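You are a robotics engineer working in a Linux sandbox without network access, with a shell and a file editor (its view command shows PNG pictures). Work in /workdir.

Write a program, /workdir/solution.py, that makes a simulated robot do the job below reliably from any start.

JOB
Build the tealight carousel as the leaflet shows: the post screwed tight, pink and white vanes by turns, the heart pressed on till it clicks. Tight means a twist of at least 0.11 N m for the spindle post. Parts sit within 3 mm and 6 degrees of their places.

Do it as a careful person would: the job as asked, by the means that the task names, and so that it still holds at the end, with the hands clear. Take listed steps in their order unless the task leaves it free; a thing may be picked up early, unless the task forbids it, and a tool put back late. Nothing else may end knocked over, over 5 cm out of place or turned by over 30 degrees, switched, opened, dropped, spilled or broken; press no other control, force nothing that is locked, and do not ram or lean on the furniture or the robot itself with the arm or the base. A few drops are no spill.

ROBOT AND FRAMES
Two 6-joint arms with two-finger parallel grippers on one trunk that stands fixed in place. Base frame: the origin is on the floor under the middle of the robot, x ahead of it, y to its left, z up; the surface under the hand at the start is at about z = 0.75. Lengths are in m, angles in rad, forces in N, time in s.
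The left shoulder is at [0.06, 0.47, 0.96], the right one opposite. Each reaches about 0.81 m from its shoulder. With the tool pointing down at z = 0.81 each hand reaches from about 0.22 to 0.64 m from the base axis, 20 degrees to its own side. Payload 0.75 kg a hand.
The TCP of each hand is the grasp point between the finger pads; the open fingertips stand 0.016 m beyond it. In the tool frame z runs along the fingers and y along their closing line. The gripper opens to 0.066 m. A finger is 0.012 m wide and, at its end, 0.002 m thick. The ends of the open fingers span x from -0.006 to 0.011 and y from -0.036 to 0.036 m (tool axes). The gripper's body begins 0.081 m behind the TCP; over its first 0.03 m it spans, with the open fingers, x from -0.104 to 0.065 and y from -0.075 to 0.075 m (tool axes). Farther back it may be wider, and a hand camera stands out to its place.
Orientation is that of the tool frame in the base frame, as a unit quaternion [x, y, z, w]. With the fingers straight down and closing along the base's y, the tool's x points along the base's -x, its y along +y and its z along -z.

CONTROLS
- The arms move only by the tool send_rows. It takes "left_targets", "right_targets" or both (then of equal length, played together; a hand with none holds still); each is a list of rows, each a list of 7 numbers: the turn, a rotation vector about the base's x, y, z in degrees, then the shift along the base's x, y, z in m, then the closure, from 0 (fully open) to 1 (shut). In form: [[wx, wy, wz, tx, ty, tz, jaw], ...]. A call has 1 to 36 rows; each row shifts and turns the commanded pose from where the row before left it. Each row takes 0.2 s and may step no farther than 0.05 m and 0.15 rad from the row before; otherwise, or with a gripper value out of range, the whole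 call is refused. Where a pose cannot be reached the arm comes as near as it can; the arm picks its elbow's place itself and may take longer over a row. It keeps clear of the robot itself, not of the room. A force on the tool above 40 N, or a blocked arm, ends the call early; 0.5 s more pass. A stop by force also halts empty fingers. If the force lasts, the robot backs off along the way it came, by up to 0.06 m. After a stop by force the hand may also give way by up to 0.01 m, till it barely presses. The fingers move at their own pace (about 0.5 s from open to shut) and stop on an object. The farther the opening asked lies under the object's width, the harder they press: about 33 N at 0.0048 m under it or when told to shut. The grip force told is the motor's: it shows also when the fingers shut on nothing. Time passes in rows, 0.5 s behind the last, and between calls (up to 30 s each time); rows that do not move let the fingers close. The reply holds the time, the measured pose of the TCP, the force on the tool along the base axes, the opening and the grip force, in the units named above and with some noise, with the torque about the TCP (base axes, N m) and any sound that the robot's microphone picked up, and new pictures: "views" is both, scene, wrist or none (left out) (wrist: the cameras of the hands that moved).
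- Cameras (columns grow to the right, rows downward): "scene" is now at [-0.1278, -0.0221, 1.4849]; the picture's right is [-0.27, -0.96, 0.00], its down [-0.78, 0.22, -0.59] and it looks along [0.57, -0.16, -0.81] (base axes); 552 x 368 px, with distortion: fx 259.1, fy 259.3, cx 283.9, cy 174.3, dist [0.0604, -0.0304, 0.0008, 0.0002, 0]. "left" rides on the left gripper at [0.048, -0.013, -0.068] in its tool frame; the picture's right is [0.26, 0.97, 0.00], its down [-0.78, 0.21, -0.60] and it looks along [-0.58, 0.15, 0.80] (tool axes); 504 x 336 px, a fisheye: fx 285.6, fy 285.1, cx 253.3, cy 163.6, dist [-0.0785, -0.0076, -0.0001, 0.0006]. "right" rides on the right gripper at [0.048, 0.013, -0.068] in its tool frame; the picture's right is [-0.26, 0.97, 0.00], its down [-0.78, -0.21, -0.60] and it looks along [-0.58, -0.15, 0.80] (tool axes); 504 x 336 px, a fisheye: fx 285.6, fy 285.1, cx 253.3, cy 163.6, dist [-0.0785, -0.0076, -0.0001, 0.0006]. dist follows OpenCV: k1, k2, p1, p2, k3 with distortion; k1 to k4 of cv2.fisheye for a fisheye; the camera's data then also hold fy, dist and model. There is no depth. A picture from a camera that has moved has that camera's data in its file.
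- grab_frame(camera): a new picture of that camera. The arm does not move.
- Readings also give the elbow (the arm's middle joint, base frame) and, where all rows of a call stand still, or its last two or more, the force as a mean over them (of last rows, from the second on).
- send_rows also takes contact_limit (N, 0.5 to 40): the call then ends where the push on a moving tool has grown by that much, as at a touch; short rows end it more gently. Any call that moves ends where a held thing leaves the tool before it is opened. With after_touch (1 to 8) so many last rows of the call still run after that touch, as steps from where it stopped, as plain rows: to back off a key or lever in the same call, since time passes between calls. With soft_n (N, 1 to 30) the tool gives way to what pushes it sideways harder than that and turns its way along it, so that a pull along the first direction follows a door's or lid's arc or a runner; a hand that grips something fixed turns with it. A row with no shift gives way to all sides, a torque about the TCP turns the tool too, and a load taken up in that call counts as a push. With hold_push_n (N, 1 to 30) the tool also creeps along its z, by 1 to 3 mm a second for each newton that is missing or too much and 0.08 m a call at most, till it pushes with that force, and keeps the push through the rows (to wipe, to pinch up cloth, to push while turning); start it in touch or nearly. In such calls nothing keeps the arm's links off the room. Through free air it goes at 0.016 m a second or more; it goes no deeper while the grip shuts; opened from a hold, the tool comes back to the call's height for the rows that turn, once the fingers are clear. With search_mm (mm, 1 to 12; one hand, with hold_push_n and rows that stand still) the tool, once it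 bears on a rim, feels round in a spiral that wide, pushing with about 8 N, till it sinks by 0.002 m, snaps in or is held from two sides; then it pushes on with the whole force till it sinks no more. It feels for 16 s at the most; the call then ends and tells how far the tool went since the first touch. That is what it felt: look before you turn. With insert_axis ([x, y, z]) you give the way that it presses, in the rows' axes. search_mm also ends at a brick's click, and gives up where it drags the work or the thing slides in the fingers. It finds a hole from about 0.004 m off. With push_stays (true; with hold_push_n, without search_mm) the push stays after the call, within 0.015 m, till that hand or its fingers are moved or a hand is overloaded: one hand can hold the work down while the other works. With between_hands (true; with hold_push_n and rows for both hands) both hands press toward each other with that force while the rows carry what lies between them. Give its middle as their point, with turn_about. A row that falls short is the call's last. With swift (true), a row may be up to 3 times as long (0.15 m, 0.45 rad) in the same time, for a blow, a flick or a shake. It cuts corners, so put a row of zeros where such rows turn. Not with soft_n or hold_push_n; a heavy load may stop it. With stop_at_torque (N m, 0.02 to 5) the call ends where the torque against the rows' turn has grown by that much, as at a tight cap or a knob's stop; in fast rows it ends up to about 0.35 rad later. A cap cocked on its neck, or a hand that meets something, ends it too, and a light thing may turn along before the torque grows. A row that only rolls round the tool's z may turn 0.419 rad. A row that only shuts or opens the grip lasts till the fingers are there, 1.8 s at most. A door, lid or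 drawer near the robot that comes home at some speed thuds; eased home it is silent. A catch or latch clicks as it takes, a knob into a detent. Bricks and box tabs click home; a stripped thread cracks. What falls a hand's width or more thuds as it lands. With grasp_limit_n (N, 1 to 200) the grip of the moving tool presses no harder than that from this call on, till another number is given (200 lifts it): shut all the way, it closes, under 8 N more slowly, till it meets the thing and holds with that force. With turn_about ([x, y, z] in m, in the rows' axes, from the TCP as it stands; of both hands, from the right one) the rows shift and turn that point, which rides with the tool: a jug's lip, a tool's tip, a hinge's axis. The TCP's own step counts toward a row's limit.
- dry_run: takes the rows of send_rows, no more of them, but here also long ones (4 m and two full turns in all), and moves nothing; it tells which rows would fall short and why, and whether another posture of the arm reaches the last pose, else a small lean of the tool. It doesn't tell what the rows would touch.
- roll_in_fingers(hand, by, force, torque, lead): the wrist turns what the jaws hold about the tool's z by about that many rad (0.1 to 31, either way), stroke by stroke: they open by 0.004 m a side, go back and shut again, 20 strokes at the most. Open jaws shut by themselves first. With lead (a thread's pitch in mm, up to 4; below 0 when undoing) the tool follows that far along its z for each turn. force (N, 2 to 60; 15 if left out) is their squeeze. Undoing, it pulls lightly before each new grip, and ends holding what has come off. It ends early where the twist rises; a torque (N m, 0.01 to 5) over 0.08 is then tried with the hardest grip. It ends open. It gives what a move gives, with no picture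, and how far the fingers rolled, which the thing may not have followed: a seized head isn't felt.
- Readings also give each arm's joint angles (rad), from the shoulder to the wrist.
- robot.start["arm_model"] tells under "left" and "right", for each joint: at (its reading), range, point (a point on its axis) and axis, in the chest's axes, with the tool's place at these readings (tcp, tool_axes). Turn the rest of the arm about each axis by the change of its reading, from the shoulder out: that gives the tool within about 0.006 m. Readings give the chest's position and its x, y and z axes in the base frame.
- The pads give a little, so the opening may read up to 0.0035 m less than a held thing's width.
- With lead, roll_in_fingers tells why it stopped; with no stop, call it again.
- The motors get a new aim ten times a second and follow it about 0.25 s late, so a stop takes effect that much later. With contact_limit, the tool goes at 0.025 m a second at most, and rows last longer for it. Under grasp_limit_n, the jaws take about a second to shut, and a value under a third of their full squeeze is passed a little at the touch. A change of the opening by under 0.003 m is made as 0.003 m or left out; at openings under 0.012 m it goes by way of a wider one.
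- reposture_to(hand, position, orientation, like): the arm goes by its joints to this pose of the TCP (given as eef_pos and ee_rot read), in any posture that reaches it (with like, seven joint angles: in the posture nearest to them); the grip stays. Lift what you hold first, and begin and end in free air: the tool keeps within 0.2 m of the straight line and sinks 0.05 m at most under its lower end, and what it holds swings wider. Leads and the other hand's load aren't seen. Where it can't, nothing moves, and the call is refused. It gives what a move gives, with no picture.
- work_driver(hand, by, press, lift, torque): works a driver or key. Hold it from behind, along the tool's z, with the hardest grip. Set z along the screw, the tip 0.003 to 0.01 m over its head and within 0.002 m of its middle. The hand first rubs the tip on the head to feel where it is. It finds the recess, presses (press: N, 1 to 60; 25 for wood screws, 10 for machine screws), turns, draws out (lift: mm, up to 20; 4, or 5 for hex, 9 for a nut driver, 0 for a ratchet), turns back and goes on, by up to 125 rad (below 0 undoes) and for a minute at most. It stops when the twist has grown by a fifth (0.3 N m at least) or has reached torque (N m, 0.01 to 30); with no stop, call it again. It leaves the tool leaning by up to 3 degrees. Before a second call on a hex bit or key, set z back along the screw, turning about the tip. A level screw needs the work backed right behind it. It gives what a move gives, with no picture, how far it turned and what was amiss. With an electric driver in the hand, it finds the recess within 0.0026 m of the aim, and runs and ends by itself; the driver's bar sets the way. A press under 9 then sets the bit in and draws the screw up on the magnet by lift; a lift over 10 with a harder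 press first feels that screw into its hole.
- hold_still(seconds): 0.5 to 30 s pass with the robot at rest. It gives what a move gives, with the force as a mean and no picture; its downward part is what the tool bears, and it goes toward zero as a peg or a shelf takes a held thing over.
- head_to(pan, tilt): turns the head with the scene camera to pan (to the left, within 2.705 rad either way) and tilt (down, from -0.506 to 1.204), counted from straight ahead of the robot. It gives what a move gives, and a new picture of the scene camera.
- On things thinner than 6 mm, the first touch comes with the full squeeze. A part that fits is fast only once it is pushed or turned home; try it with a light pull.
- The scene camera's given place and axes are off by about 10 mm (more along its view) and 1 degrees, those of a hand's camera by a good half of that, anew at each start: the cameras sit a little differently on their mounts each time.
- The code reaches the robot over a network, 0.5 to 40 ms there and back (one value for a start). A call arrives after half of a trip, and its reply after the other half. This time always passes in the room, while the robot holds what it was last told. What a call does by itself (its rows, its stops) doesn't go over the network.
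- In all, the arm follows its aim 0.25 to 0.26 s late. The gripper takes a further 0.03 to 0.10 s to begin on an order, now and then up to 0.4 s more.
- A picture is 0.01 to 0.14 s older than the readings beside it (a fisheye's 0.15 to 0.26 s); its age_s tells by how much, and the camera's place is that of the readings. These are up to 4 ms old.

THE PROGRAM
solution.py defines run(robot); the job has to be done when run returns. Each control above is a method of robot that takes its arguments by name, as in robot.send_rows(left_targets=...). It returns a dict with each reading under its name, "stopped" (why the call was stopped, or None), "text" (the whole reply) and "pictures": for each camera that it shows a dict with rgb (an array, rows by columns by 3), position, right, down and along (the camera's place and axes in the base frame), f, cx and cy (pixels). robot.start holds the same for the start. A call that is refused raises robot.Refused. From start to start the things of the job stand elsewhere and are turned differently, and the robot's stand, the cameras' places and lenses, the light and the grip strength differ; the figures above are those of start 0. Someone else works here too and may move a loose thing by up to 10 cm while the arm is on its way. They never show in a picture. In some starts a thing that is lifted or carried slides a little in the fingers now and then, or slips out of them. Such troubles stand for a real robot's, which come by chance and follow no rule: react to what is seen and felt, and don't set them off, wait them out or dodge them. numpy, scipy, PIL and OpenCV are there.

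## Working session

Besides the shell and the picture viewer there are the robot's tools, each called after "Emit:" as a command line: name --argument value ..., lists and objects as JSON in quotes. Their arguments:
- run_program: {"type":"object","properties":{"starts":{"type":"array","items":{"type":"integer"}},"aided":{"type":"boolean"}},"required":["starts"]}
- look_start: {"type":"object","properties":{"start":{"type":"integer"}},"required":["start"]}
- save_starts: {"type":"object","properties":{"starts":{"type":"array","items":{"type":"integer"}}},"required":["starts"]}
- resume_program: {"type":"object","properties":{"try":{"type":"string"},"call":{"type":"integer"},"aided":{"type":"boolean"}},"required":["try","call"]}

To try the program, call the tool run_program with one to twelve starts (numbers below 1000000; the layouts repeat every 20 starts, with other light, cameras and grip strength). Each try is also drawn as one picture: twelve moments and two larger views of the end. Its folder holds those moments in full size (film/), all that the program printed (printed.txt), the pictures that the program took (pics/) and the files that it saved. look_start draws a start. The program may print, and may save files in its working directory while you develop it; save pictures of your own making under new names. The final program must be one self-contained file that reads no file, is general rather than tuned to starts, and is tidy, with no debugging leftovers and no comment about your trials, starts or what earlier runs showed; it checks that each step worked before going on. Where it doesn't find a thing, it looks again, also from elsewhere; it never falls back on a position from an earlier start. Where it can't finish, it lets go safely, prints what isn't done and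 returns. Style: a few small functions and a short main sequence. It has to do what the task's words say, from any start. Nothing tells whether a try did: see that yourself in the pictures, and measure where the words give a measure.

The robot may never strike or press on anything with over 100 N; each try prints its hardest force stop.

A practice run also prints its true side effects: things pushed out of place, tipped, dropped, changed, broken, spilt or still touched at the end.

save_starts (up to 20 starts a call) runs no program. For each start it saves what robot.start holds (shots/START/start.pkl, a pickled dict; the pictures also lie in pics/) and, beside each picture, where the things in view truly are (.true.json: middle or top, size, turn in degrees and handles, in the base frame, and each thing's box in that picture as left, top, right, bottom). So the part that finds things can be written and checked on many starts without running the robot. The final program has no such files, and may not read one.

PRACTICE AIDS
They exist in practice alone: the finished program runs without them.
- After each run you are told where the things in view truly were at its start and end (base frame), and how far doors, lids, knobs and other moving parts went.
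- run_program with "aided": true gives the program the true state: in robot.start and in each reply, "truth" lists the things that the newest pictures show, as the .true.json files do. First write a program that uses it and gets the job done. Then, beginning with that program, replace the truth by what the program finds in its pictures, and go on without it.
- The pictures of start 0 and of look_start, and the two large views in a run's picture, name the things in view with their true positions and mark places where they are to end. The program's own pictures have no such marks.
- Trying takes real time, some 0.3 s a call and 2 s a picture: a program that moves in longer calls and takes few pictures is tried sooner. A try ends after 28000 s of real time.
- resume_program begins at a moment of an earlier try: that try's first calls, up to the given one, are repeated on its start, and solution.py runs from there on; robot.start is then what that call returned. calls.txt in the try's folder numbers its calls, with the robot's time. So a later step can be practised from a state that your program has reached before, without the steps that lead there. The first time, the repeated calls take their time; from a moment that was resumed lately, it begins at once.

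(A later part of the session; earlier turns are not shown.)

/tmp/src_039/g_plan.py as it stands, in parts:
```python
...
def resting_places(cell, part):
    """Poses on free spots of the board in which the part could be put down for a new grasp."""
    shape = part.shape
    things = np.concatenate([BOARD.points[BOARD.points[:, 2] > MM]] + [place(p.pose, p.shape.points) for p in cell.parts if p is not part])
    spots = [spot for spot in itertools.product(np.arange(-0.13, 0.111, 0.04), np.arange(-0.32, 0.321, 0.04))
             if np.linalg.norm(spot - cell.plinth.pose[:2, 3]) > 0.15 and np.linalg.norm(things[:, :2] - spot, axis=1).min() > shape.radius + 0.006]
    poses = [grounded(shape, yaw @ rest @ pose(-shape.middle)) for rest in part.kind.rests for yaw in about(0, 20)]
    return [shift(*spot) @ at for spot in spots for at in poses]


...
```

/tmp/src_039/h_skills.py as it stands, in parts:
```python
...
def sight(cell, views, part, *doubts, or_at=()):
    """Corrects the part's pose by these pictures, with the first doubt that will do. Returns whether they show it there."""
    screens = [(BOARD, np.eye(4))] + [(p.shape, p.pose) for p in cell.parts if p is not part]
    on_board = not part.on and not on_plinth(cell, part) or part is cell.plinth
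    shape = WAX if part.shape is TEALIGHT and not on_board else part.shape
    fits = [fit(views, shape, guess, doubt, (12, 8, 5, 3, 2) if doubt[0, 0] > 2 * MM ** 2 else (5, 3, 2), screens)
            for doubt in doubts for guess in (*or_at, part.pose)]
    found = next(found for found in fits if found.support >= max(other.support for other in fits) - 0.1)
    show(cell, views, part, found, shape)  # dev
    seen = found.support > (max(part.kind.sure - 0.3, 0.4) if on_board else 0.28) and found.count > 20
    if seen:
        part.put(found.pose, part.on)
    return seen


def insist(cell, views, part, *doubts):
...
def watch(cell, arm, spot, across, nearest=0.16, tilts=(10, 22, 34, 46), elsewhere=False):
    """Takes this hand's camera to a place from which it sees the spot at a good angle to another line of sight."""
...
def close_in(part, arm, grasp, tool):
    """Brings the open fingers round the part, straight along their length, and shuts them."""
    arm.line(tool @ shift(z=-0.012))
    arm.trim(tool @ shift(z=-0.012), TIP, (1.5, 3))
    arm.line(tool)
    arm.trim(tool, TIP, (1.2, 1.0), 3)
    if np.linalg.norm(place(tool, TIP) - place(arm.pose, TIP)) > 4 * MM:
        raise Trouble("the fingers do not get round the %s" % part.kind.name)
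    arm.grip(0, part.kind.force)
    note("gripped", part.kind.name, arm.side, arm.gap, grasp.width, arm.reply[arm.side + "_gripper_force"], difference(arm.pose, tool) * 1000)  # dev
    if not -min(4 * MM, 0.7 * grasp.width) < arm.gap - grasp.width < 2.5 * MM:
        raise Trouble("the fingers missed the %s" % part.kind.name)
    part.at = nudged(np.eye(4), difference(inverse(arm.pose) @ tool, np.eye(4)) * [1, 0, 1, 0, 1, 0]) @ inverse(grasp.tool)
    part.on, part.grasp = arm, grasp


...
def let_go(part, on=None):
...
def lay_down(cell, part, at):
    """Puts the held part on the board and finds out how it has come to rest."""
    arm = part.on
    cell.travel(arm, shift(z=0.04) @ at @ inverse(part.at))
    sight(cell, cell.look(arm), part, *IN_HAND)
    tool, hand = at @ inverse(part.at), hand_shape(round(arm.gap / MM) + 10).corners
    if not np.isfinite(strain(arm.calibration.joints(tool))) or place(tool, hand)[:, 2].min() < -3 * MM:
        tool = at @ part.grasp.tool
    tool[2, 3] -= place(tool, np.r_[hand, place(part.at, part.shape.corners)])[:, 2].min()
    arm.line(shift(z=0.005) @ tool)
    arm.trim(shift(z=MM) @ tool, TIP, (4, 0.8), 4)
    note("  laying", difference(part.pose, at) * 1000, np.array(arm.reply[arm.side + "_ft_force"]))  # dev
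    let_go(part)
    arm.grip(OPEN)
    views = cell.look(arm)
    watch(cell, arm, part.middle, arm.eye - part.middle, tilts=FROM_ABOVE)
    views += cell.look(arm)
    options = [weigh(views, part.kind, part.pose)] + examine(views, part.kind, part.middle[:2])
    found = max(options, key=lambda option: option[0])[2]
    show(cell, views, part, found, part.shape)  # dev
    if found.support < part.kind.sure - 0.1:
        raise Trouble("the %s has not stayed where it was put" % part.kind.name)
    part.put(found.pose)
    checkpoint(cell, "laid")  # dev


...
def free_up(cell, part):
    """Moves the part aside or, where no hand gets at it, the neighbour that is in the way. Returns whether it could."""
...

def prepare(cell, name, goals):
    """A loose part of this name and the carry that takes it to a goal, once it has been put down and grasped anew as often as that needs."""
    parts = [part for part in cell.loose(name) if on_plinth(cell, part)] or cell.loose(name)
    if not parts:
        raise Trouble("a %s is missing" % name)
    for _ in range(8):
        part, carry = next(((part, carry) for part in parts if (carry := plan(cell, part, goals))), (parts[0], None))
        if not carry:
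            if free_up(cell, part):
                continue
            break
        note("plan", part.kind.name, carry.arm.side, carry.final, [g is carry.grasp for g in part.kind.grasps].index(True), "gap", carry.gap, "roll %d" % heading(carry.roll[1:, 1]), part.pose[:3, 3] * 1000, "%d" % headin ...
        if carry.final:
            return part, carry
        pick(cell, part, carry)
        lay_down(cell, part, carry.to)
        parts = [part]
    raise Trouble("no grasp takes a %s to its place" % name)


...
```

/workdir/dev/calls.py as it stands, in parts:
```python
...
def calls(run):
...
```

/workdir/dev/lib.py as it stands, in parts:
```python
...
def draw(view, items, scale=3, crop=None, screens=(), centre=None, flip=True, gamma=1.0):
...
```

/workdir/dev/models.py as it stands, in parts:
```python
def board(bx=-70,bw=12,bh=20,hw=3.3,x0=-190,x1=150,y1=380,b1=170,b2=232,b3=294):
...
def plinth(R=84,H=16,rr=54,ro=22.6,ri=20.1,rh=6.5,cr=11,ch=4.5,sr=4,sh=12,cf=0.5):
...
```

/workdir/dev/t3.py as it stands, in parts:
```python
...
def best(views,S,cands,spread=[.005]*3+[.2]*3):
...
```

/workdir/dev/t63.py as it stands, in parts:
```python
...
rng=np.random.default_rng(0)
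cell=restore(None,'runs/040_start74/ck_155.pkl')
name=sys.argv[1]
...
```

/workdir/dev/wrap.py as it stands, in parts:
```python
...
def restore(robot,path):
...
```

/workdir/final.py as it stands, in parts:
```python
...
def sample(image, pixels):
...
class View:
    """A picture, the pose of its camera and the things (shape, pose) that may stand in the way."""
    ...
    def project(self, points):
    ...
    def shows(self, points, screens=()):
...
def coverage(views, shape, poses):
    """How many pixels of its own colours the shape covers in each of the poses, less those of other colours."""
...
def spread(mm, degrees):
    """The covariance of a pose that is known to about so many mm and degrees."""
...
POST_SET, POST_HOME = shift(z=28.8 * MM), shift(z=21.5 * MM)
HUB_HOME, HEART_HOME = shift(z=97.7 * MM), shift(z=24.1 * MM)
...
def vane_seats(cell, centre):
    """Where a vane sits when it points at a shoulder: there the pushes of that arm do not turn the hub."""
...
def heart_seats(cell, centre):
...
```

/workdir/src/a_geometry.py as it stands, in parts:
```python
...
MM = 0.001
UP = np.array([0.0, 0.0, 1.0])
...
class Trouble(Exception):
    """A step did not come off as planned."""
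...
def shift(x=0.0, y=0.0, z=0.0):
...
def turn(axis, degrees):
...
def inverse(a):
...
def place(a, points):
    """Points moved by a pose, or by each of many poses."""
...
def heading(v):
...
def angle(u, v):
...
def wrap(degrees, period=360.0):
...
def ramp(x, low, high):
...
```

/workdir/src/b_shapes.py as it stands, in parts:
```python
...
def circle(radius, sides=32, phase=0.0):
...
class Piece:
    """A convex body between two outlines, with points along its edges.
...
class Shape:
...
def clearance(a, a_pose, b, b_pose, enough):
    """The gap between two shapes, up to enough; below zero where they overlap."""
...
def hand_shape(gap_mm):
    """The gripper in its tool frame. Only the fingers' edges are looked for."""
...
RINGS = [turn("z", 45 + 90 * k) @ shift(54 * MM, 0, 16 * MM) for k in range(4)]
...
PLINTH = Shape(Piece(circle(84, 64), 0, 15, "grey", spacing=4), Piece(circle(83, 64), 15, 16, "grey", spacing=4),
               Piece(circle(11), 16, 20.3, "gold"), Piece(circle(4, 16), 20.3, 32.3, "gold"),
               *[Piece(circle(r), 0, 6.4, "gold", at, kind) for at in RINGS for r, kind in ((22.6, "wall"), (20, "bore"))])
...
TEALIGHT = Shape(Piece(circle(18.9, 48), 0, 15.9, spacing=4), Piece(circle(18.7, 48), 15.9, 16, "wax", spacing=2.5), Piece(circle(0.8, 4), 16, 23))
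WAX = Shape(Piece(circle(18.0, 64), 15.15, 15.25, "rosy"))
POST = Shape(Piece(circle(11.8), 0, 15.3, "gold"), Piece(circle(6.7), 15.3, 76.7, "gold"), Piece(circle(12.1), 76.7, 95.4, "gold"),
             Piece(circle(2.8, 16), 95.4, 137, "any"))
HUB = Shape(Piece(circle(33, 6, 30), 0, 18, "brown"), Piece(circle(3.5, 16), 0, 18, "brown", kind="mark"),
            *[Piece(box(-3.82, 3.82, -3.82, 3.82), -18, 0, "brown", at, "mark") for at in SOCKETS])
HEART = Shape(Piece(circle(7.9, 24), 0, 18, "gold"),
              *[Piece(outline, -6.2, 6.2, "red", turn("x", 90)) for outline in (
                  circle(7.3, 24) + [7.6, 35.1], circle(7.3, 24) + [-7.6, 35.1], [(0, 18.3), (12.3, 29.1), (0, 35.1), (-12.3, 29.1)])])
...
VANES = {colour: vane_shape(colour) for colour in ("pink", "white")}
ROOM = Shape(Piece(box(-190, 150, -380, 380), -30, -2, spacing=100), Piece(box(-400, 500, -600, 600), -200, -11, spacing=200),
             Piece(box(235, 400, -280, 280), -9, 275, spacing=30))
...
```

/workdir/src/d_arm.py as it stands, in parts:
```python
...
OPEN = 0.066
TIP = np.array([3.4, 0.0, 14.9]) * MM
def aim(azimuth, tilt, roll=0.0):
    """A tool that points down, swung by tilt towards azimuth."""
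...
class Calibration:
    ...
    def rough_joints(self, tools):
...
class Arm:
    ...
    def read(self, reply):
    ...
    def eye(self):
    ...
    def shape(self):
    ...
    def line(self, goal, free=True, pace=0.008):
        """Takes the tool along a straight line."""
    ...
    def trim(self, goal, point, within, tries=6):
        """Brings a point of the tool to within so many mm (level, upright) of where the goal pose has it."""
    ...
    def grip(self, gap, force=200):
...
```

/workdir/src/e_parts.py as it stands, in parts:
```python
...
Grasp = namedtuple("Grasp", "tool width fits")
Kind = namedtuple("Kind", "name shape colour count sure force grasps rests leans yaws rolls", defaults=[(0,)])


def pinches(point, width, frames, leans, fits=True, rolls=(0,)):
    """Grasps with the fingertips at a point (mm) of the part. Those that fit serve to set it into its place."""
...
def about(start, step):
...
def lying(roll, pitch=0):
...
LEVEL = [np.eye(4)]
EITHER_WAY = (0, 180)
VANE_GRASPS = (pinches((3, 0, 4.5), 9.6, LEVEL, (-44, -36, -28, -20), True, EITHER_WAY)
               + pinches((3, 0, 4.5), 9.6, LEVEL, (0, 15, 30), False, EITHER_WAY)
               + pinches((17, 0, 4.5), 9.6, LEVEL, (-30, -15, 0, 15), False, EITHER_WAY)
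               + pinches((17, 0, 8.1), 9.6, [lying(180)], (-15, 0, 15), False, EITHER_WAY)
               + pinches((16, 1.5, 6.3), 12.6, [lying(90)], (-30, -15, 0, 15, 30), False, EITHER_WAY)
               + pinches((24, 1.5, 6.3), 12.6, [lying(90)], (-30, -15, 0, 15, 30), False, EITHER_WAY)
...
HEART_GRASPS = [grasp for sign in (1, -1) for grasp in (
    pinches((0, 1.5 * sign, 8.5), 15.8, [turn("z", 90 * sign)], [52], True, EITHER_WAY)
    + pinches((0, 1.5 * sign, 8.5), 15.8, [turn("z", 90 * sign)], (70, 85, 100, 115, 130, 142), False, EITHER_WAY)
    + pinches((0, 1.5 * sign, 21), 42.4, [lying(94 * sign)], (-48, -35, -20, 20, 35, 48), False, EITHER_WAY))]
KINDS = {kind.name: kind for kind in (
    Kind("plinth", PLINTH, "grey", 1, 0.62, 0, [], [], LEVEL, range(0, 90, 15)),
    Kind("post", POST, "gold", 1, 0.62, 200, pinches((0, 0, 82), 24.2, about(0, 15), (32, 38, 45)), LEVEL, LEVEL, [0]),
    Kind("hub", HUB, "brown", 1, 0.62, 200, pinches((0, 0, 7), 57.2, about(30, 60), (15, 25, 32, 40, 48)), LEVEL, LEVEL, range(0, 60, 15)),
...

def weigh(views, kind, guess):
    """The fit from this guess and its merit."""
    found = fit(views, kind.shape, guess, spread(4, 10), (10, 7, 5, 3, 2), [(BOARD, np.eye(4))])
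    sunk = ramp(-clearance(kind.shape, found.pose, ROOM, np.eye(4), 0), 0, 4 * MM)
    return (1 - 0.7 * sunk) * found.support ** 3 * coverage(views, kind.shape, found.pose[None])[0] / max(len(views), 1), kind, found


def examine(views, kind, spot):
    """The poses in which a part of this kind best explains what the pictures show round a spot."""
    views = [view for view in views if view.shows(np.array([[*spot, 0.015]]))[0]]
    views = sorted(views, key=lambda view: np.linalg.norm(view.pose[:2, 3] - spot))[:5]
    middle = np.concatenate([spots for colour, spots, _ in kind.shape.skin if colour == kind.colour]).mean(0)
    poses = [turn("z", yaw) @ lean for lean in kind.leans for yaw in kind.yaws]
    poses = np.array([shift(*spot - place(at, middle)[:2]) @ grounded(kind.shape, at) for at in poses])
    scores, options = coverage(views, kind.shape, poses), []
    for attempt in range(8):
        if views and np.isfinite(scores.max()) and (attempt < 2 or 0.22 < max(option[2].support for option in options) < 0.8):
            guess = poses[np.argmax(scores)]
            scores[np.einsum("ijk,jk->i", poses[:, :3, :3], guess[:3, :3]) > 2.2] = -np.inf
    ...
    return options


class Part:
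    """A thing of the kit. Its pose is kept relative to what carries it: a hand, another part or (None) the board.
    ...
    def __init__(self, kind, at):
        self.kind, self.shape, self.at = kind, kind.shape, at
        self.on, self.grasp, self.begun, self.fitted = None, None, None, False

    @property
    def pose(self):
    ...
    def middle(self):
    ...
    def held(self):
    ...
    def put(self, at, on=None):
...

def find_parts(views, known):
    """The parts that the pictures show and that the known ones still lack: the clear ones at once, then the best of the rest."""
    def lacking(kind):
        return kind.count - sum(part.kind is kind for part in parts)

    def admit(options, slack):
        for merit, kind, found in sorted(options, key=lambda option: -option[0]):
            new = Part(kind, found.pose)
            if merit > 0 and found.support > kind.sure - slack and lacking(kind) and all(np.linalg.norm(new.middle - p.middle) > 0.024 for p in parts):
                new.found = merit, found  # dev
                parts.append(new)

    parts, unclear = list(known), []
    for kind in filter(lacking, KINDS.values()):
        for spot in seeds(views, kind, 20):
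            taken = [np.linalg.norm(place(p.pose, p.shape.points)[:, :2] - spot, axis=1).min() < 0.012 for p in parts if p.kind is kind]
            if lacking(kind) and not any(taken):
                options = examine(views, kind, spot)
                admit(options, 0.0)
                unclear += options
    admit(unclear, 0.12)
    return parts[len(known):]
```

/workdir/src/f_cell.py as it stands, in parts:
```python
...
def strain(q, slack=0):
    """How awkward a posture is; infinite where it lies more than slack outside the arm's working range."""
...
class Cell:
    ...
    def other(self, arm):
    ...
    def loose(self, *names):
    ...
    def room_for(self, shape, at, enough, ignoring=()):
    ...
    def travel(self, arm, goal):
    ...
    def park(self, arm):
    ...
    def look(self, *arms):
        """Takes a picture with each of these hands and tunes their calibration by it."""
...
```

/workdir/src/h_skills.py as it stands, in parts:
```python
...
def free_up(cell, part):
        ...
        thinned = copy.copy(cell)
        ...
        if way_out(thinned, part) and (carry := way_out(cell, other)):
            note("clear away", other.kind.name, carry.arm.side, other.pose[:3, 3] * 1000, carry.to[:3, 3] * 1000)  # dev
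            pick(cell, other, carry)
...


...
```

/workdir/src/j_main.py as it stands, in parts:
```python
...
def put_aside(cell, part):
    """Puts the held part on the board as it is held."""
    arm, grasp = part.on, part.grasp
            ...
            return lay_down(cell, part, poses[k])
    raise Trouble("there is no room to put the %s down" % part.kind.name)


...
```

```bash
cd /workdir; cp -r src /tmp/src_ctx10_begin; python - <<'E'
import re
def sub(path, old, new):
    s=open(path).read(); assert s.count(old)==1,(path,old,s.count(old)); open(path,'w').write(s.replace(old,new))
P='src/e_parts.py'
sub('src/b_shapes.py','''WAX = Shape(Piece(circle(18.0, 64), 15.15, 15.25, "rosy"))
''','''WAX = Shape(Piece(circle(18.0, 64), 15.15, 15.25, "rosy"))
CUP = Shape(Piece(circle(18.6, 48), 0, 0.1, "grey", spacing=2.5))
''')
sub(P,'''Kind = namedtuple("Kind", "name shape colour count sure force grasps rests leans yaws rolls", defaults=[(0,)])
''','''Kind = namedtuple("Kind", "name shape colour count sure force grasps rests leans rolls falls", defaults=[(0,), []])
''')
s=open(P).read()
a=s.index('KINDS = {'); b=s.index('def weigh(')
s=s[:a]+'''POST_GRASPS = (pinches((0, 0, 82), 24.2, about(0, 15), (32, 38, 45))
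               + pinches((0, -2, 84), 24.2, [turn("z", 270)], (45, 52, 70, 90, 110), False, EITHER_WAY))
TEALIGHT_GRASPS = (pinches((0, 0, 6.5), 38, about(0, 20), (0, 12, 24, 34)) + pinches((0, 0, 10.5), 38, about(0, 40), (0, 12, 24), False)
                   + pinches((0, -3, 8.5), 38, [turn("z", 270)], (70, 90, 114, 135, 158, 180), False, EITHER_WAY))


def around(rotations, step):
    return [yaw @ rotation for rotation in rotations for yaw in about(0, step)]


KINDS = {kind.name: kind for kind in (
    Kind("plinth", PLINTH, "grey", 1, 0.62, 0, [], [], about(0, 15)[:6]),
    Kind("post", POST, "gold", 1, 0.62, 200, POST_GRASPS, LEVEL, LEVEL + around([lying(90)], 15), falls=[lying(90)]),
    Kind("hub", HUB, "brown", 1, 0.62, 200, pinches((0, 0, 7), 57.2, about(30, 60), (15, 25, 32, 40, 48)), LEVEL, about(0, 15)[:4]),
    Kind("heart", HEART, "red", 1, 0.62, 200, HEART_GRASPS, [lying(94), lying(-94)], around([lying(94)], 20)),
    *[Kind(colour + " vane", VANES[colour], colour, 3, 0.75, 200, VANE_GRASPS, [lying(-38, 11), lying(-74, -6), lying(-100, -13), lying(170)],
           around([lying(roll) for roll in range(-165, 180, 30)], 15), (0, 12, -12)) for colour in VANES],
    Kind("tealight", TEALIGHT, "wax", 4, 0.82, 14, TEALIGHT_GRASPS, LEVEL, LEVEL, falls=[lying(56), lying(158)]))}


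def grounded(shape, at):
    """The pose raised or lowered till the shape just touches the board."""
    return shift(z=-place(at, shape.corners)[:, 2].min()) @ at


def seeds(views, kind, plinth, raised):
    """The small spots that have the part's colour in most pictures: on and round the board or, raised, over the plinth."""
    if raised:
        grid, heights = plinth[:2] + np.mgrid[-112:113:4, -112:113:4].transpose(1, 2, 0) * MM, np.arange(26, 170, 8) * MM
    else:
        grid, heights = np.mgrid[-260:191:4, -480:481:4].transpose(1, 2, 0) * MM, np.array((60, 12) if kind.name == "post" else (3, 14, 26)) * MM
    merits, found = [], []
    for height in heights:
        evidence = np.array([view.evidence(kind.colour, np.dstack([grid, np.full(grid.shape[:2], height)])) for view in views])
        agreement = cv2.GaussianBlur(evidence.sum(0) / (np.abs(evidence).sum(0) + 1), (0, 0), 1.0)
        merits.append(np.minimum(cv2.morphologyEx(agreement, cv2.MORPH_TOPHAT, np.ones((14, 14))), agreement + 0.7))
    merit = np.max(merits, 0)
    merit[(np.linalg.norm(grid - plinth[:2], axis=2) < 92 * MM) & (kind.colour in ("white", "wax", "gold") and not raised)] = 0
    while len(found) < 20 and merit.max() > 0.3:
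        peak = np.argmax(merit)
        blobs = cv2.connectedComponents((merit > 0.55 * merit.max()).astype(np.uint8))[1]
        away = np.linalg.norm(grid - grid.reshape(-1, 2)[peak], axis=2)
        blob = (blobs == blobs.flat[peak]) & (away < 1.6 * kind.shape.radius)
        found.append(np.r_[grid[blob].mean(0), raised * heights[np.array(merits)[:, blob].sum(1).argmax()]])
        merit[np.minimum(away, np.linalg.norm(grid - found[-1][:2], axis=2)) < 25 * MM] = 0
    return found


def wick_shows(views, at):
    """Whether the face of a tealight has a dark spot in its middle."""
    face = place(at, np.c_[np.mgrid[-9:10, -9:10].reshape(2, -1).T, np.full(361, 16)] * MM)
    shades = [sample(view.rgb, view.project(face)[None])[0].sum(1) for view in views if angle(view.pose[:3, 3] - at[:3, 3], at[:3, 2]) < 55]
    return not shades or np.median([shade.min() / np.median(shade) for shade in shades]) < 0.9


def as_fallen(views, kind, at):
    """The pose of a round part that is not upright, tipped about its own x axis. A tealight without a wick is upside down."""
    if kind.name not in ("post", "tealight") or at[2, 2] > 0.98:
        return at
    if kind.name == "tealight" and not wick_shows(views, at):
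        at = at @ shift(z=16 * MM) @ turn("x", 180)
    return pose(at[:3, 3]) @ turn("z", heading(at[:3, 2]) + 90) @ lying(angle(at[:3, 2], UP))


'''+s[b:]
open(P,'w').write(s)
sub(P,'''    return (1 - 0.7 * sunk) * found.support ** 3 * coverage(views, kind.shape, found.pose[None])[0] / max(len(views), 1), kind, found
''','''    merit = (1 - 0.7 * sunk) * found.support ** 3 * coverage(views, kind.shape, found.pose[None])[0] / max(len(views), 1)
    return merit, kind, found._replace(pose=as_fallen(views, kind, found.pose))
''')
sub(P,'''    views = [view for view in views if view.shows(np.array([[*spot, 0.015]]))[0]]
    views = sorted(views, key=lambda view: np.linalg.norm(view.pose[:2, 3] - spot))[:5]
''','''    views = [view for view in views if view.shows(np.array([spot + 15 * MM * UP]))[0]]
    views = sorted(views, key=lambda view: np.linalg.norm((view.pose[:3, 3] - spot)[:2]))[:5]
''')
sub(P,'''    poses = [turn("z", yaw) @ lean for lean in kind.leans for yaw in kind.yaws]
    poses = np.array([shift(*spot - place(at, middle)[:2]) @ grounded(kind.shape, at) for at in poses])
''','''    poses = [pose(spot - place(at, middle)) @ at for at in kind.leans]
    poses = np.array([at if spot[2] else grounded(kind.shape, at) for at in poses])
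''')
s=open(P).read()
a=s.index('def find_parts(')
s=s[:a]+'''def find_parts(views, known):
    """The parts that the pictures show and that the known ones still lack: the clear ones at once, then the best of the rest."""
    def lacking(kind):
        return kind.count - sum(part.kind.name == kind.name for part in parts)

    def admit(options, slack):
        for merit, kind, found in sorted(options, key=lambda option: -option[0]):
            new = Part(KINDS[kind.name], found.pose)
            if merit > 0 and found.support > kind.sure - slack and lacking(kind) and all(np.linalg.norm(new.middle - p.middle) > 0.024 for p in parts):
                new.found = merit, found  # dev
                parts.append(new)

    def taken(kind, spot):
        ways = [place(p.pose, p.shape.points) - spot for p in parts if p.kind.name == kind.name]
        return any(np.linalg.norm(way * [1, 1, 0.4], axis=1).min() < 0.012 for way in ways)

    parts, unclear = list(known), []
    for raised in (False, True):
        for kind in filter(lacking, KINDS.values()):
            if raised and kind.shape is TEALIGHT:
                kind = kind._replace(shape=WAX, colour="rosy", sure=0.6)
            for spot in seeds(views, kind, known[0].middle, raised):
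                if lacking(kind) and not taken(kind, spot):
                    options = examine(views, kind, spot)
                    admit(options, 0.0)
                    unclear += options
    admit(unclear, 0.12)
    return parts[len(known):]
'''
open(P,'w').write(s)
sub('src/h_skills.py','examine(views, part.kind, part.middle[:2])','examine(views, part.kind, part.middle * [1, 1, 0])')
E
cat > dev/t64.py <<'E'
"""offline finder on stock pickles: run n"""
exec(open('/workdir/dev/wrap.py').read())
import sys
note=lambda *a:0
PICS={}
def load_stock(d,n):
    V,known,found,tr=pickle.load(open('%s/stock_%d.pkl'%(d,n),'rb')); out=[]
    J=PICS.setdefault(d,{}) or PICS[d].update({f:json.load(open(f)) for f in glob.glob(d+'/pics/*t.json')}) or PICS[d]
    parts=[]
    for name,at,f in known: parts.append(Part(KINDS[name],at)); parts[-1].fitted=f
    for key,at,hands in V:
        for f,j in J.items():
            if np.allclose(j['position'],key[0],atol=2e-4):
                rgb=cv2.imread(f[:-4]+'png')[...,::-1].copy()
                if int(rgb.sum())==key[1]: out.append(View(dict(j,rgb=rgb),at,[(hand_shape(g),a) for g,a in hands]+[(p.shape,p.pose) for p in parts if p.fitted])); break
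    return out,parts,found
def truths(d,n):
    T={}; f=open(d+'/calls.pkl','rb'); L=[]
    while True:
        try: k,kw,r=pickle.load(f)
        except EOFError: break
        if n-41<k<=n: L+=r.get('truth',[])
    o=np.array([t['centre'] for t in L if 'board' in t['name']][0])+[.02,0,0]; o[2]=.759
    return list({(t['name'],tuple(((np.array(t['centre'])-o)*250).round().astype(int)*4)):(t['name'],(np.array(t['centre'])-o)*1000,t['tilt']) for t in L}.values())
if __name__=='__main__' and len(sys.argv)>1:
  for a in sys.argv[1:]:
    d,n=a.split(':'); d='/workdir/runs/'+d; n=int(n); views,known,old=load_stock(d,n); t=time.time()
    found=find_parts(views,known); T=truths(d,n); print(a,len(views),'views known',len(known),'old',len(old),'new',len(found),'%.0fs'%(time.time()-t))
    for p in found:
        c=min((t for t in T if p.kind.name in t[0]),key=lambda t:np.linalg.norm(t[1]-p.middle*1000),default=(0,np.zeros(3),0)); e=np.linalg.norm(c[1]-p.middle*1000); tilt=angle(p.pose[:3,2],UP)
        if e>9 or abs(tilt-c[2])>8 or not any(np.linalg.norm(at[:3,3]-p.pose[:3,3])<.006 for k,at in old) : print('   ',p.kind.name,(p.middle*1000).round(),'tilt %.0f sup %.2f'%(tilt,p.found[1].support),'| true',c[1].round(),c[2])
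E
export OMP_NUM_THREADS=1; (python dev/t64.py 038_start66:165 038_start66:347 038_start69:544 038_start71:326 038_start71:41 > /tmp/a.txt 2>&1 & python dev/t64.py 038_start68:152 038_start68:330 038_start68:1009 038_start67:1078 038_start66:41 > /tmp/b.txt 2>&1; wait); cat /tmp/a.txt /tmp/b.txt; ls runs/038_start72/stock* runs/038_start68/stock* | tr '\n' ' '
```

```text
Traceback (most recent call last):
  File "/workdir/dev/t64.py", line 28, in <module>
    found=find_parts(views,known); T=truths(d,n); print(a,len(views),'views known',len(known),'old',len(old),'new',len(found),'%.0fs'%(time.time()-t))
                                     ~~~~~~^^^^^
  File "/workdir/dev/t64.py", line 24, in truths
    return list({(t['name'],tuple(((np.array(t['centre'])-o)*250).round().astype(int)*4)):(t['name'],(np.array(t['centre'])-o)*1000,t['tilt']) for t in L}.values())
                                                                                                                                    ~^^^^^^^^
KeyError: 'tilt'
Traceback (most recent call last):
  File "/workdir/dev/t64.py", line 28, in <module>
    found=find_parts(views,known); T=truths(d,n); print(a,len(views),'views known',len(known),'old',len(old),'new',len(found),'%.0fs'%(time.time()-t))
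                                     ~~~~~~^^^^^
  File "/workdir/dev/t64.py", line 24, in truths
    return list({(t['name'],tuple(((np.array(t['centre'])-o)*250).round().astype(int)*4)):(t['name'],(np.array(t['centre'])-o)*1000,t['tilt']) for t in L}.values())
                                                                                                                                    ~^^^^^^^^
KeyError: 'tilt'
runs/038_start68/stock_1009.pkl runs/038_start68/stock_1049.pkl runs/038_start68/stock_1085.pkl runs/038_start68/stock_1123.pkl runs/038_start68/stock_1163.pkl runs/038_start68/stock_1203.pkl runs/038_start68/stock_152.pkl runs/038_start68/stock_220.pkl runs/038_start68/stock_260.pkl runs/038_start68/stock_330.pkl runs/038_start68/stock_376.pkl runs/038_start68/stock_41.pkl runs/038_start68/stock_422.pkl runs/038_start68/stock_491.pkl runs/038_start68/stock_561.pkl runs/038_start68/stock_597.pkl runs/038_start68/stock_665.pkl runs/038_start68/stock_740.pkl runs/038_start68/stock_810.pkl runs/038_start68/stock_881.pkl runs/038_start68/stock_948.pkl runs/038_start72/stock_1039.pkl runs/038_start72/stock_1162.pkl runs/038_start72/stock_1255.pkl runs/038_start72/stock_139.pkl runs/038_start72/stock_1443.pkl runs/038_start72/stock_1481.pkl runs/038_start72/stock_1521.pkl runs/038_start72/stock_1561.pkl runs/038_start72/stock_1599.pkl runs/038_start72/stock_1635.pkl runs/038_start72/stock_1673.pkl runs/038_start72/stock_1711.pkl runs/038_start72/stock_1749.pkl runs/038_start72/stock_1787.pkl runs/038_start72/stock_1825.pkl runs/038_start72/stock_281.pkl runs/038_start72/stock_41.pkl runs/038_start72/stock_798.pkl runs/038_start72/stock_82.pkl runs/038_start72/stock_931.pkl 
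```

```bash
cd /workdir; sed -i "s/t\['tilt'\]) for t in L/t.get('tilt',0)) for t in L/" dev/t64.py; export OMP_NUM_THREADS=1; (python dev/t64.py 038_start66:165 038_start66:347 038_start69:544 038_start71:326 038_start71:41 038_start72:1443 > /tmp/a.txt 2>&1 & python dev/t64.py 038_start68:152 038_start68:330 038_start68:1009 038_start68:1203 038_start67:1078 038_start66:41 > /tmp/b.txt 2>&1; wait); cat /tmp/a.txt /tmp/b.txt
```

```text
038_start66:165 18 views known 3 old 10 new 10 26s
038_start66:347 18 views known 3 old 10 new 11 23s
    tealight [-39. -39.  30.] tilt 6 sup 0.53 | true [-39. -39.  27.] 0
038_start69:544 18 views known 6 old 6 new 7 56s
    hub [ -0.   0. 129.] tilt 1 sup 0.89 | true [  0.   0. 128.] 1
038_start71:326 18 views known 5 old 8 new 9 68s
    post [-18. 139.  14.] tilt 89 sup 0.62 | true [-18. 138.  12.] 90
038_start71:41 18 views known 1 old 13 new 13 34s
038_start72:1443 18 views known 13 old 1 new 1 2s
038_start68:152 17 views known 3 old 11 new 11 52s
    tealight [ -71. -108.   11.] tilt 160 sup 0.74 | true [ -71. -109.   11.] 158
038_start68:330 17 views known 4 old 10 new 10 31s
    tealight [ -71. -108.   10.] tilt 161 sup 0.94 | true [ -71. -109.   11.] 158
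038_start68:1009 18 views known 4 old 9 new 9 29s
038_start68:1203 53 views known 13 old 0 new 0 11s
038_start67:1078 18 views known 13 old 0 new 0 8s
038_start66:41 18 views known 1 old 13 new 13 23s
```

```bash
cd /workdir; rm -f v/*.png; cat > dev/t65.py <<'E'
import sys; args=sys.argv[1:]; sys.argv=sys.argv[:1]
exec(open('/workdir/dev/t64.py').read())
rows=[]
for a in args:
    d,n,name,raised=a.split(':'); views,known,old=load_stock('/workdir/runs/'+d,int(n)); kind=KINDS[name]; raised=int(raised)
    if raised and name=='tealight': kind=kind._replace(shape=WAX,colour='rosy',sure=.6)
    T=[t for t in truths('/workdir/runs/'+d,int(n)) if name in t[0]]; print(a,[(t[1].round().tolist(),t[2]) for t in T]); best=None
    for spot in seeds(views,kind,known[0].middle,raised)[:6]:
        o=examine(views,kind,spot); print('  ',(spot*1000).round(),[('%.0f %.2f'%(m,f.support),(place(f.pose,kind.shape.middle)*1000).round().tolist(),int(angle(f.pose[:3,2],UP))) for m,k,f in o[:3]])
        if o and min(np.linalg.norm(p.middle-place(o[0][2].pose,kind.shape.middle)) for p in known)>.02 and (best is None or max(x[0] for x in o)>best[0]): best=max(o,key=lambda x:x[0])
    if best:
        c=best[2].pose[:3,3]; V=sorted([v for v in views if v.shows(np.array([c+.03*UP]))[0]],key=lambda v:np.linalg.norm((v.pose[:3,3]-c)[:2]))[:5]
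        ims=[draw(v,[(kind.shape,best[2].pose)],3,(280,240)) for v in V]; rows.append(np.hstack(ims+[ims[0]*0]*(5-len(ims))))
cv2.imwrite('v/a.png',np.vstack(rows))
E
export OMP_NUM_THREADS=1; python dev/t65.py 038_start66:165:tealight:1 038_start66:347:tealight:1 038_start68:1009:tealight:1 038_start67:1078:heart:0
```

```text
038_start66:165:tealight:1 [([38.0, 38.0, 27.0], 0), ([-160.0, 40.0, 11.0], 0), ([-38.0, 38.0, 27.0], 0), ([-37.0, -38.0, 31.0], 14)]
   [-37. -37.  34.] [('76 0.42', [-39.0, -37.0, 37.0], 18)]
   [-33.  37.  34.] [('0 0.00', [-39.0, 38.0, 31.0], 17)]
   [39. 33. 34.] [('12 0.34', [37.0, 37.0, 33.0], 6)]
   [56.  2. 26.] [('2 0.28', [64.0, 6.0, 21.0], 12)]
   [-59.   7.  26.] [('10 0.26', [-61.0, -1.0, 7.0], 155)]
   [ 2. 39. 26.] [('0 0.11', [-7.0, 40.0, 7.0], 166)]
038_start66:347:tealight:1 [([38.0, 38.0, 27.0], 0), ([-130.0, -114.0, 11.0], 0), ([-39.0, 38.0, 27.0], 0), ([-39.0, -39.0, 27.0], 0)]
   [35. 32. 34.] [('0 0.00', [37.0, 36.0, 31.0], 4)]
   [-39. -37.  34.] [('204 0.51', [-40.0, -39.0, 34.0], 5)]
   [-38.  34.  34.] [('0 0.00', [-37.0, 33.0, 40.0], 28)]
   [52. -6. 26.] [('8 0.30', [65.0, 7.0, 16.0], 5)]
   [15. -4. 58.] [('5 0.24', [28.0, 19.0, 49.0], 8)]
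   [-66.  -4.  26.] [('8 0.23', [-63.0, -2.0, 9.0], 155)]
038_start68:1009:tealight:1 [([-38.0, 38.0, 27.0], 0), ([38.0, -38.0, 27.0], 0), ([-38.0, -38.0, 27.0], 0), ([38.0, 37.0, 27.0], 158)]
   [ 38. -35.  34.] [('0 0.00', [38.0, -38.0, 32.0], 2)]
   [-38. -41.  34.] [('152 0.53', [-38.0, -40.0, 30.0], 12)]
   [-37.  36.  34.] [('19 0.30', [-38.0, 38.0, 31.0], 16)]
   [54. -1. 26.] [('0 0.27', [64.0, -3.0, 23.0], 19)]
   [-100.   77.  162.] []
   [-102.  109.  146.] [('135 0.39', [-106.0, 102.0, 142.0], 12)]
038_start67:1078:heart:0 [([20.0, -103.0, 12.0], 76)]
   [  18. -114.    0.] [('20 0.40', [24.0, -102.0, 9.0], 96), ('3 0.29', [21.0, -123.0, 10.0], 68), ('31 0.42', [22.0, -103.0, 12.0], 109)]
   [-254.  455.    0.] []
   [-231.  295.    0.] []
   [ -2. -96.   0.] [('2 0.30', [29.0, -103.0, 3.0], 57), ('34 0.43', [23.0, -103.0, 12.0], 98), ('-0 0.12', [9.0, -85.0, 6.0], 126)]
   [  40. -139.    0.] [('2 0.35', [22.0, -123.0, 7.0], 62), ('11 0.42', [24.0, -102.0, 8.0], 97), ('18 0.35', [18.0, -104.0, 16.0], 116)]
   [-236.  260.    0.] []
```

View /workdir/v/a.png

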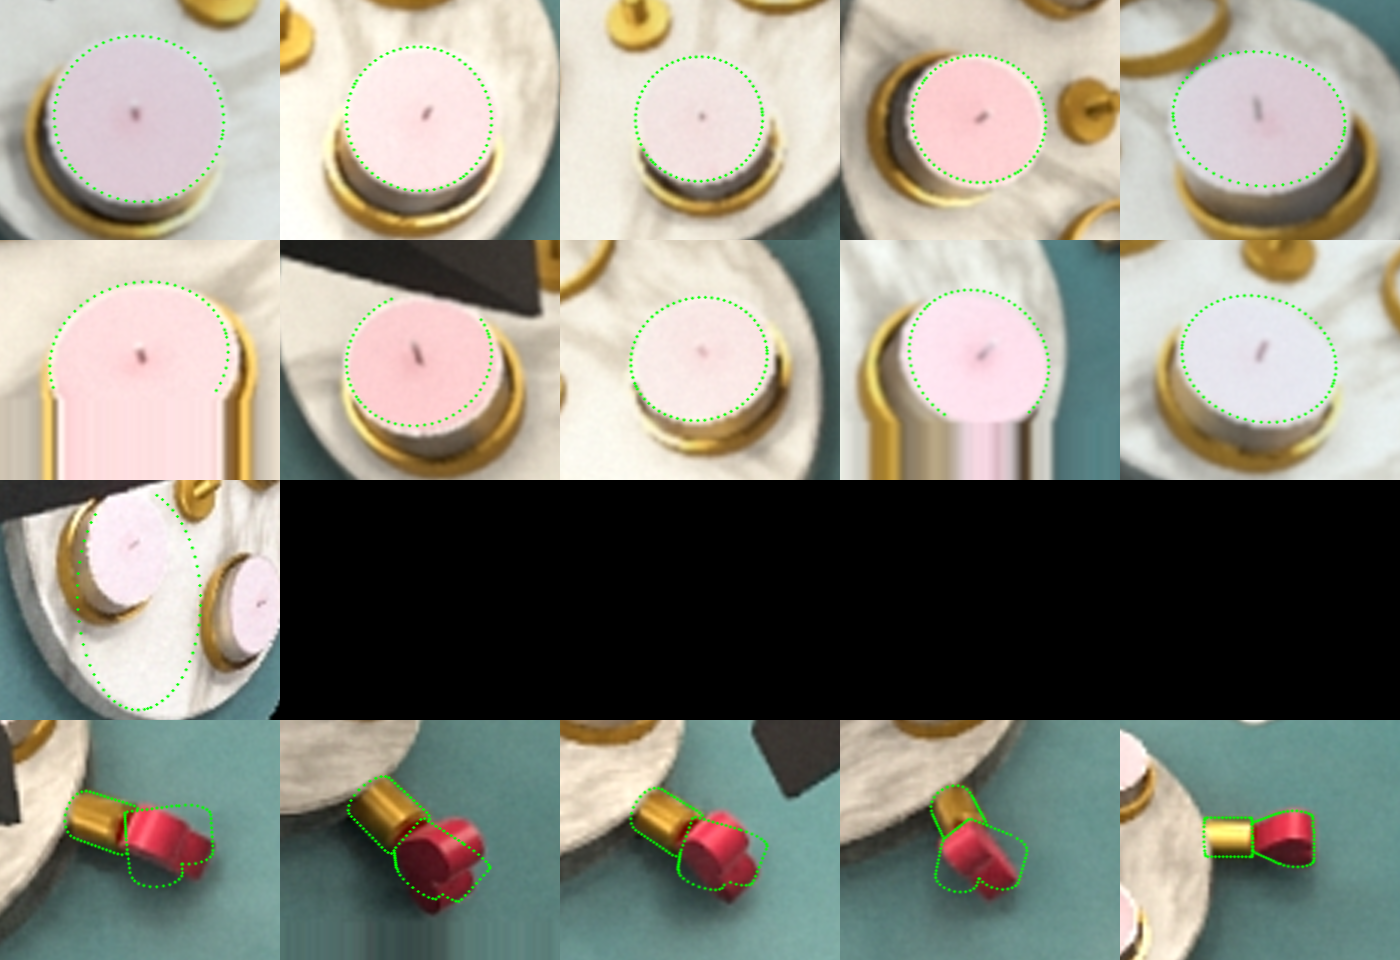

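```bash
cd /workdir; python - <<'E'
def sub(path, old, new):
    s=open(path).read(); assert s.count(old)==1,(path,old,s.count(old)); open(path,'w').write(s.replace(old,new))
P='src/e_parts.py'
sub(P,'''    + pinches((0, 1.5 * sign, 21), 42.4, [lying(94 * sign)], (-48, -35, -20, 20, 35, 48), False, EITHER_WAY))]
''','''    + pinches((0, 1.5 * sign, 21), 42.4, [lying(94 * sign)], (-48, -35, -20, 20, 35, 48), False, EITHER_WAY)
    + pinches((1.5 * sign, 0, 8.5), 15.8, [turn("z", 90 - 90 * sign)], (40, 52), True, EITHER_WAY)
    + pinches((1.5 * sign, 0, 8.5), 15.8, [turn("z", 90 - 90 * sign)], (75, 95, 115), False, EITHER_WAY))]
''')
sub(P,'''around([lying(94)], 20)),
''','''around([lying(94), lying(0, 76)], 20),
         falls=[lying(0, 76), lying(0, -76)]),
''')
sub(P,'''def seeds(views, kind, plinth, raised):
    """The small spots that have the part's colour in most pictures: on and round the board or, raised, over the plinth."""
    if raised:
        grid, heights = plinth[:2] + np.mgrid[-112:113:4, -112:113:4].transpose(1, 2, 0) * MM, np.arange(26, 170, 8) * MM
''','''def seeds(views, kind, known, raised):
    """The small spots that have the part's colour in most pictures: on and round the board or, raised, on what is built."""
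    plinth, top = known[0].middle, max(place(part.pose, part.shape.corners)[:, 2].max() for part in known)
    if raised:
        grid, heights = plinth[:2] + np.mgrid[-112:113:4, -112:113:4].transpose(1, 2, 0) * MM, np.arange(26 * MM, top + 25 * MM, 8 * MM)
''')
sub(P,"seeds(views, kind, known[0].middle, raised)","seeds(views, kind, known, raised)")
sub(P,'''colour="rosy", sure=0.6)''','''colour="rosy", sure=0.42)''')
sub(P,'''    sunk = ramp(-clearance(kind.shape, found.pose, ROOM, np.eye(4), 0), 0, 4 * MM)
    merit = (1 - 0.7 * sunk) * found.support ** 3 * coverage(views, kind.shape, found.pose[None])[0] / max(len(views), 1)
    return merit, kind''','''    sunk = ramp(-clearance(kind.shape, found.pose, ROOM, np.eye(4), 0), 0, 4 * MM)
    merit = (1 - 0.7 * sunk) * found.support ** 3 * coverage(views, kind.shape, found.pose[None])[0] / max(len(views), 1)
    return merit * (kind.shape is not WAX or wick_shows(views, found.pose)), kind''')
G='src/g_plan.py'
sub(G,'''    poses = [grounded(shape, yaw @ rest @ pose(-shape.middle)) for rest in part.kind.rests for yaw in about(0, 20)]
''','''    fallen = all(angle(part.pose[2, :3], rest[2, :3]) > 40 for rest in part.kind.rests)
    poses = [grounded(shape, at @ pose(-shape.middle)) for at in around(part.kind.rests + part.kind.falls * fallen, 20)]
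''')
H='src/h_skills.py'
sub(H,'''    shape = WAX if part.shape is TEALIGHT and not on_board else part.shape
''','''    shape = part.shape
    if shape is TEALIGHT:
        shape = CUP if views and (inverse(part.pose) @ views[0].pose)[2, 3] < 0 else shape if on_board else WAX
''')
sub(H,'''    part.on, part.grasp = arm, grasp
''','''    part.on, part.grasp, part.source = arm, grasp, tool @ inverse(grasp.tool)
''')
sub(P,'''        self.on, self.grasp, self.begun, self.fitted = None, None, None, False
''','''        self.on, self.grasp, self.source, self.begun, self.fitted = None, None, None, None, False
''')
sub(H,'''    let_go(part)
    arm.grip(OPEN)
    views = cell.look(arm)
''','''    let_go(part)
    find_again(cell, arm, part)


def find_again(cell, arm, part):
    """Finds out how a part that this hand has just left has come to rest."""
    arm.grip(OPEN)
    views = cell.look(arm)
''')
sub(H,'''    """Puts the held part on the board and finds out how it has come to rest."""
''','''    """Puts the held part on the board."""
''')
sub(H,'''def prepare(cell''','''def drag_out(cell, part):
    """Draws a part that no grasp gets at away from the plinth, with the shut fingertips on top of it. Returns whether it could."""
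    def clear(arm, tool, way):
        limbs = (limb for at in (tool, tool @ shift(z=-0.04), way @ tool) for limb in arm.limbs(at, 0))
        return all(cell.room_for(*limb, 4 * MM, [part]) > 2 * MM for limb in limbs)

    spot = place(part.pose, np.mean([place(grasp.tool, TIP) for grasp in part.kind.grasps], 0))
    points = place(part.pose, part.shape.points)
    spot[2] = points[np.argsort(np.linalg.norm((points - spot)[:, :2], axis=1))[:len(points) // 5], 2].max()
    out = heading(spot - cell.plinth.middle)
    ways = [pose(place(turn("z", out + skew), [0.06, 0, 0])) for skew in (0, 30, -30, 60, -60, 85, -85)]
    ways = [way for way in ways if cell.room_for(part.shape, shift(z=3 * MM) @ way @ part.pose, MM, [part]) > 0 and place(way, spot)[0] < 0.15]
    options = [(arm, pose(spot) @ aim(out + 180 + skew, tilt, roll) @ pose(-TIP), way) for way in ways[:3] for arm in cell.arms.values()
               for tilt in (20, 35, 45, 55, 62) for skew in range(-90, 91, 15) for roll in EITHER_WAY]
    costs = [strain(arm.calibration.rough_joints(np.array([tool, way @ tool]))).sum() for arm, tool, way in options]
    arm, tool, way = next((options[k] for k in np.argsort(costs) if costs[k] < 8 and clear(*options[k])), (None, None, None))
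    if not arm:
        return False
    note("drag", part.kind.name, arm.side, spot * 1000, way[:3, 3] * 1000, angle(tool[:3, 2], -UP))  # dev
    cell.park(cell.other(arm))
    arm.grip(OPEN)
    watch(cell, arm, part.middle, [1, 0, 0], tilts=(10, 25, 40, 55))
    before = part.pose
    insist(cell, cell.look(arm), part, spread(3, 6))
    tool = pose(place(part.pose @ inverse(before), spot) - spot) @ tool
    arm.grip(0)
    cell.travel(arm, tool @ shift(z=-0.04))
    arm.line(shift(z=0.006) @ tool)
    arm.trim(shift(z=0.006) @ tool, TIP, (1.5, 2), 3)
    arm.line(shift(z=-0.005) @ tool, free=False)
    note("  pressed", (tool - arm.pose)[:3, 3] * 1000, np.array(arm.reply[arm.side + "_ft_force"]))  # dev
    arm.line(shift(z=-0.005) @ way @ tool, free=False, pace=0.004)
    note("  dragged", (way @ tool - arm.pose)[:3, 3] * 1000, np.array(arm.reply[arm.side + "_ft_force"]))  # dev
    part.put(grounded(part.shape, way @ part.pose))
    arm.line(shift(z=0.01) @ arm.pose @ shift(z=-0.04), free=False)
    find_again(cell, arm, part)
    return True


def prepare(cell''')
sub(H,'''            if free_up(cell, part):
                continue
''','''            if free_up(cell, part) or drag_out(cell, part):
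                continue
''')
J='src/j_main.py'
sub(J,'''    """Puts the held part on the board as it is held."""''','''    """Puts the held part on a free spot of the board as it is held, or else back where it lay."""''')
sub(J,'''    raise Trouble("there is no room to put the %s down" % part.kind.name)
''','''    return lay_down(cell, part, part.source)
''')
E
sed -i 's/known\[0\].middle,raised/known,raised/; s/sure=.6/sure=.42/' dev/t65.py
export OMP_NUM_THREADS=1; (python dev/t64.py 038_start66:165 038_start66:347 038_start72:1443 038_start72:281 038_start67:1038 038_start67:1194 > /tmp/a.txt 2>&1 & python dev/t64.py 038_start68:1009 038_start67:1078 038_start67:41 038_start69:41 > /tmp/b.txt 2>&1; wait); cat /tmp/a.txt /tmp/b.txt; cat dev/t27.py | head -30
```

```text
038_start66:165 18 views known 3 old 10 new 11 30s
    tealight [-37. -36.  32.] tilt 22 sup 0.50 | true [-37. -38.  31.] 14
038_start66:347 18 views known 3 old 10 new 11 29s
    tealight [-39. -39.  30.] tilt 6 sup 0.51 | true [-39. -39.  27.] 0
038_start72:1443 18 views known 13 old 1 new 1 3s
038_start72:281 18 views known 4 old 10 new 10 13s
038_start67:1038 18 views known 13 old 1 new 1 2s
038_start67:1194 18 views known 13 old 1 new 1 2s
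038_start68:1009 18 views known 4 old 9 new 9 31s
038_start67:1078 18 views known 13 old 0 new 1 3s
    heart [  20. -103.   13.] tilt 77 sup 0.77 | true [  20. -103.   12.] 76
038_start67:41 18 views known 1 old 13 new 13 26s
038_start69:41 18 views known 1 old 13 new 13 51s
exec(open('/workdir/dev/replay.py').read())
import sys
def fake(n):
    fn=f'/workdir/d4/cell{n}.pkl'
    if not os.path.exists(fn):
        cell=replay(survey_path(n))[0]; pickle.dump({h:(a.calibration.state,a.calibration.root,a.calibration.mount,a.reply) for h,a in cell.arms.items()},open(fn,'wb'))
    D=pickle.load(open(fn,'rb')); cell=Cell.__new__(Cell); cell.arms={}
    for h in SHOULDERS:
        a=Arm.__new__(Arm); a.side=h; a.clicked=False; a.mishaps=[]; a.read(D[h][3]); a.calibration=Calibration(h,np.eye(4),D[h][2]); a.calibration.state,a.calibration.root=D[h][:2]; a.shoulder=a.calibration.root[:3,3]; cell.arms[h]=a; cell.base=a.calibration.root@pose(-SHOULDERS[h])
    cell.parts=[Part(KINDS[k],a) for k,a in pickle.load(open(f'/workdir/d4/parts{n}.pkl','rb'))]
    return cell
def do(cell,p,goals):
    s=''
    for k in range(5):
        try: c=plan(cell,p,goals)
        except Trouble: p.done=True; u=p.pose[2]; p.put(goals[0]); return s+'FAIL(%d)'%np.degrees(np.arctan2(u[1],u[2]))
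        s+=c.arm.side[0].upper()+('' if c.final else '>'); st=max(strain(c.arm.calibration.rough_joints(np.array([p.pose@c.grasp.tool,c.to@c.grasp.tool])))); p.put(c.to)
        if st>2: s+='!'
        if c.final: p.done=True; return s
if __name__=='__main__':
  for n in map(int,sys.argv[1:]):
    cell=fake(n); t0=time.time(); out=[]; K=lambda k:[p for p in cell.parts if p.kind.name==k]
    free=list(RINGS)
    for p in K('tealight'):
        out.append(do(cell,p,[r@y for r in free for y in about(0,20)])); free=[r for r in free if np.linalg.norm(r[:3,3]-p.pose[:3,3])>.01]
    out.append('post '+do(cell,K('post')[0],[shift(z=.0203)@y for y in about(0,15)]))
    hub=K('hub')[0]; out.append('hub '+do(cell,hub,[shift(z=.1157)@y for y in about(0,10)]))
    free=list(range(6))
    for name in ('pink vane','white vane'):
        for p in K(name):
```

```bash
cd /workdir; cat > dev/t66.py <<'E'
"""offline: recovery plans for fallen parts"""
exec(open('/workdir/dev/wrap.py').read())
import sys
rng=np.random.default_rng(0); OUT=[]
def note(*a):
    if a[0]=='plan': OUT.append('%s%d'%(a[2][0].upper(),a[4]))
    if a[0]=='clear away': OUT.append('[%s]'%a[1][:2])
    if a[0]=='drag': OUT.append('drag%d'%a[-1]); raise Dragged(a[4]*MM)
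class Dragged(Exception): pass
def pick(cell,part,carry): pass
def lay_down(cell,p,at):
    t=angle(at[:3,2],UP); OUT.append('>%d'%t)
    if p.kind.name=='tealight' and t<60: at=grounded(p.shape,pose(at[:3,3]))
    p.put(at)
for case in sys.argv[1:]:
    name,ck,rest,rr={'post':('post','038_start71/ck_228',lying(90),(110,330)),'up':('tealight','038_start66/ck_41',lying(158),(110,330)),'side':('tealight','038_start66/ck_41',lying(90),(110,330)),
      'edge':('heart','040_start74/ck_155',lying(0,76),(105,250)),'heart':('heart','040_start74/ck_155',lying(94),(98,112)),'vane':('pink vane','038_start70/ck_869',lying(170),(100,115)),
      'ontop':('heart','040_start74/ck_155',lying(94),(40,70))}[case]
    for k in range(14):
        cell=restore(None,'runs/%s.pkl'%ck); part=cell.loose(name)[-1]; cell.parts=[p for p in cell.parts if p is part or p.fitted or p.kind.name!=name]; OUT.clear(); t=time.time()
        while True:
            at=turn('z',rng.uniform(0,360))@shift(rng.uniform(*rr)*MM)@grounded(part.shape,turn('z',rng.uniform(0,360))@rest@pose(-part.shape.middle))
            if case=='ontop': at=shift(z=.033)@at; part.put(at); break
            part.put(at)
            if cell.room_for(part.shape,at,MM,[part])>=0 and -.18<part.middle[0]<.14: break
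        start=part.middle*1000; H=POST_HOME@HUB_HOME
        goals={'post':[POST_SET@y for y in about(0,15)],'tealight':[RINGS[k%4]@y for y in about(0,20)],'heart':heart_seats(cell,H[:3,3]),'pink vane':vane_seats(cell,H[:3,3])}[name]
        for again in range(3):
            try: prepare(cell,name,goals); break
            except Trouble: OUT.append('FAIL'); break
            except Dragged as d: part.put(grounded(part.shape,pose(d.args[0])@part.pose))
        print(case,start[:2].round(),' '.join(OUT),'%.0fs'%(time.time()-t),flush=True)
E
export OMP_NUM_THREADS=1; (timeout 570 python dev/t66.py post edge heart ontop > /tmp/a.txt 2>&1 & timeout 570 python dev/t66.py up side vane > /tmp/b.txt 2>&1; wait); paste /tmp/a.txt /tmp/b.txt | column -t -s $'\t' | cut -c1-170
```

```text
bash: column: command not found
```

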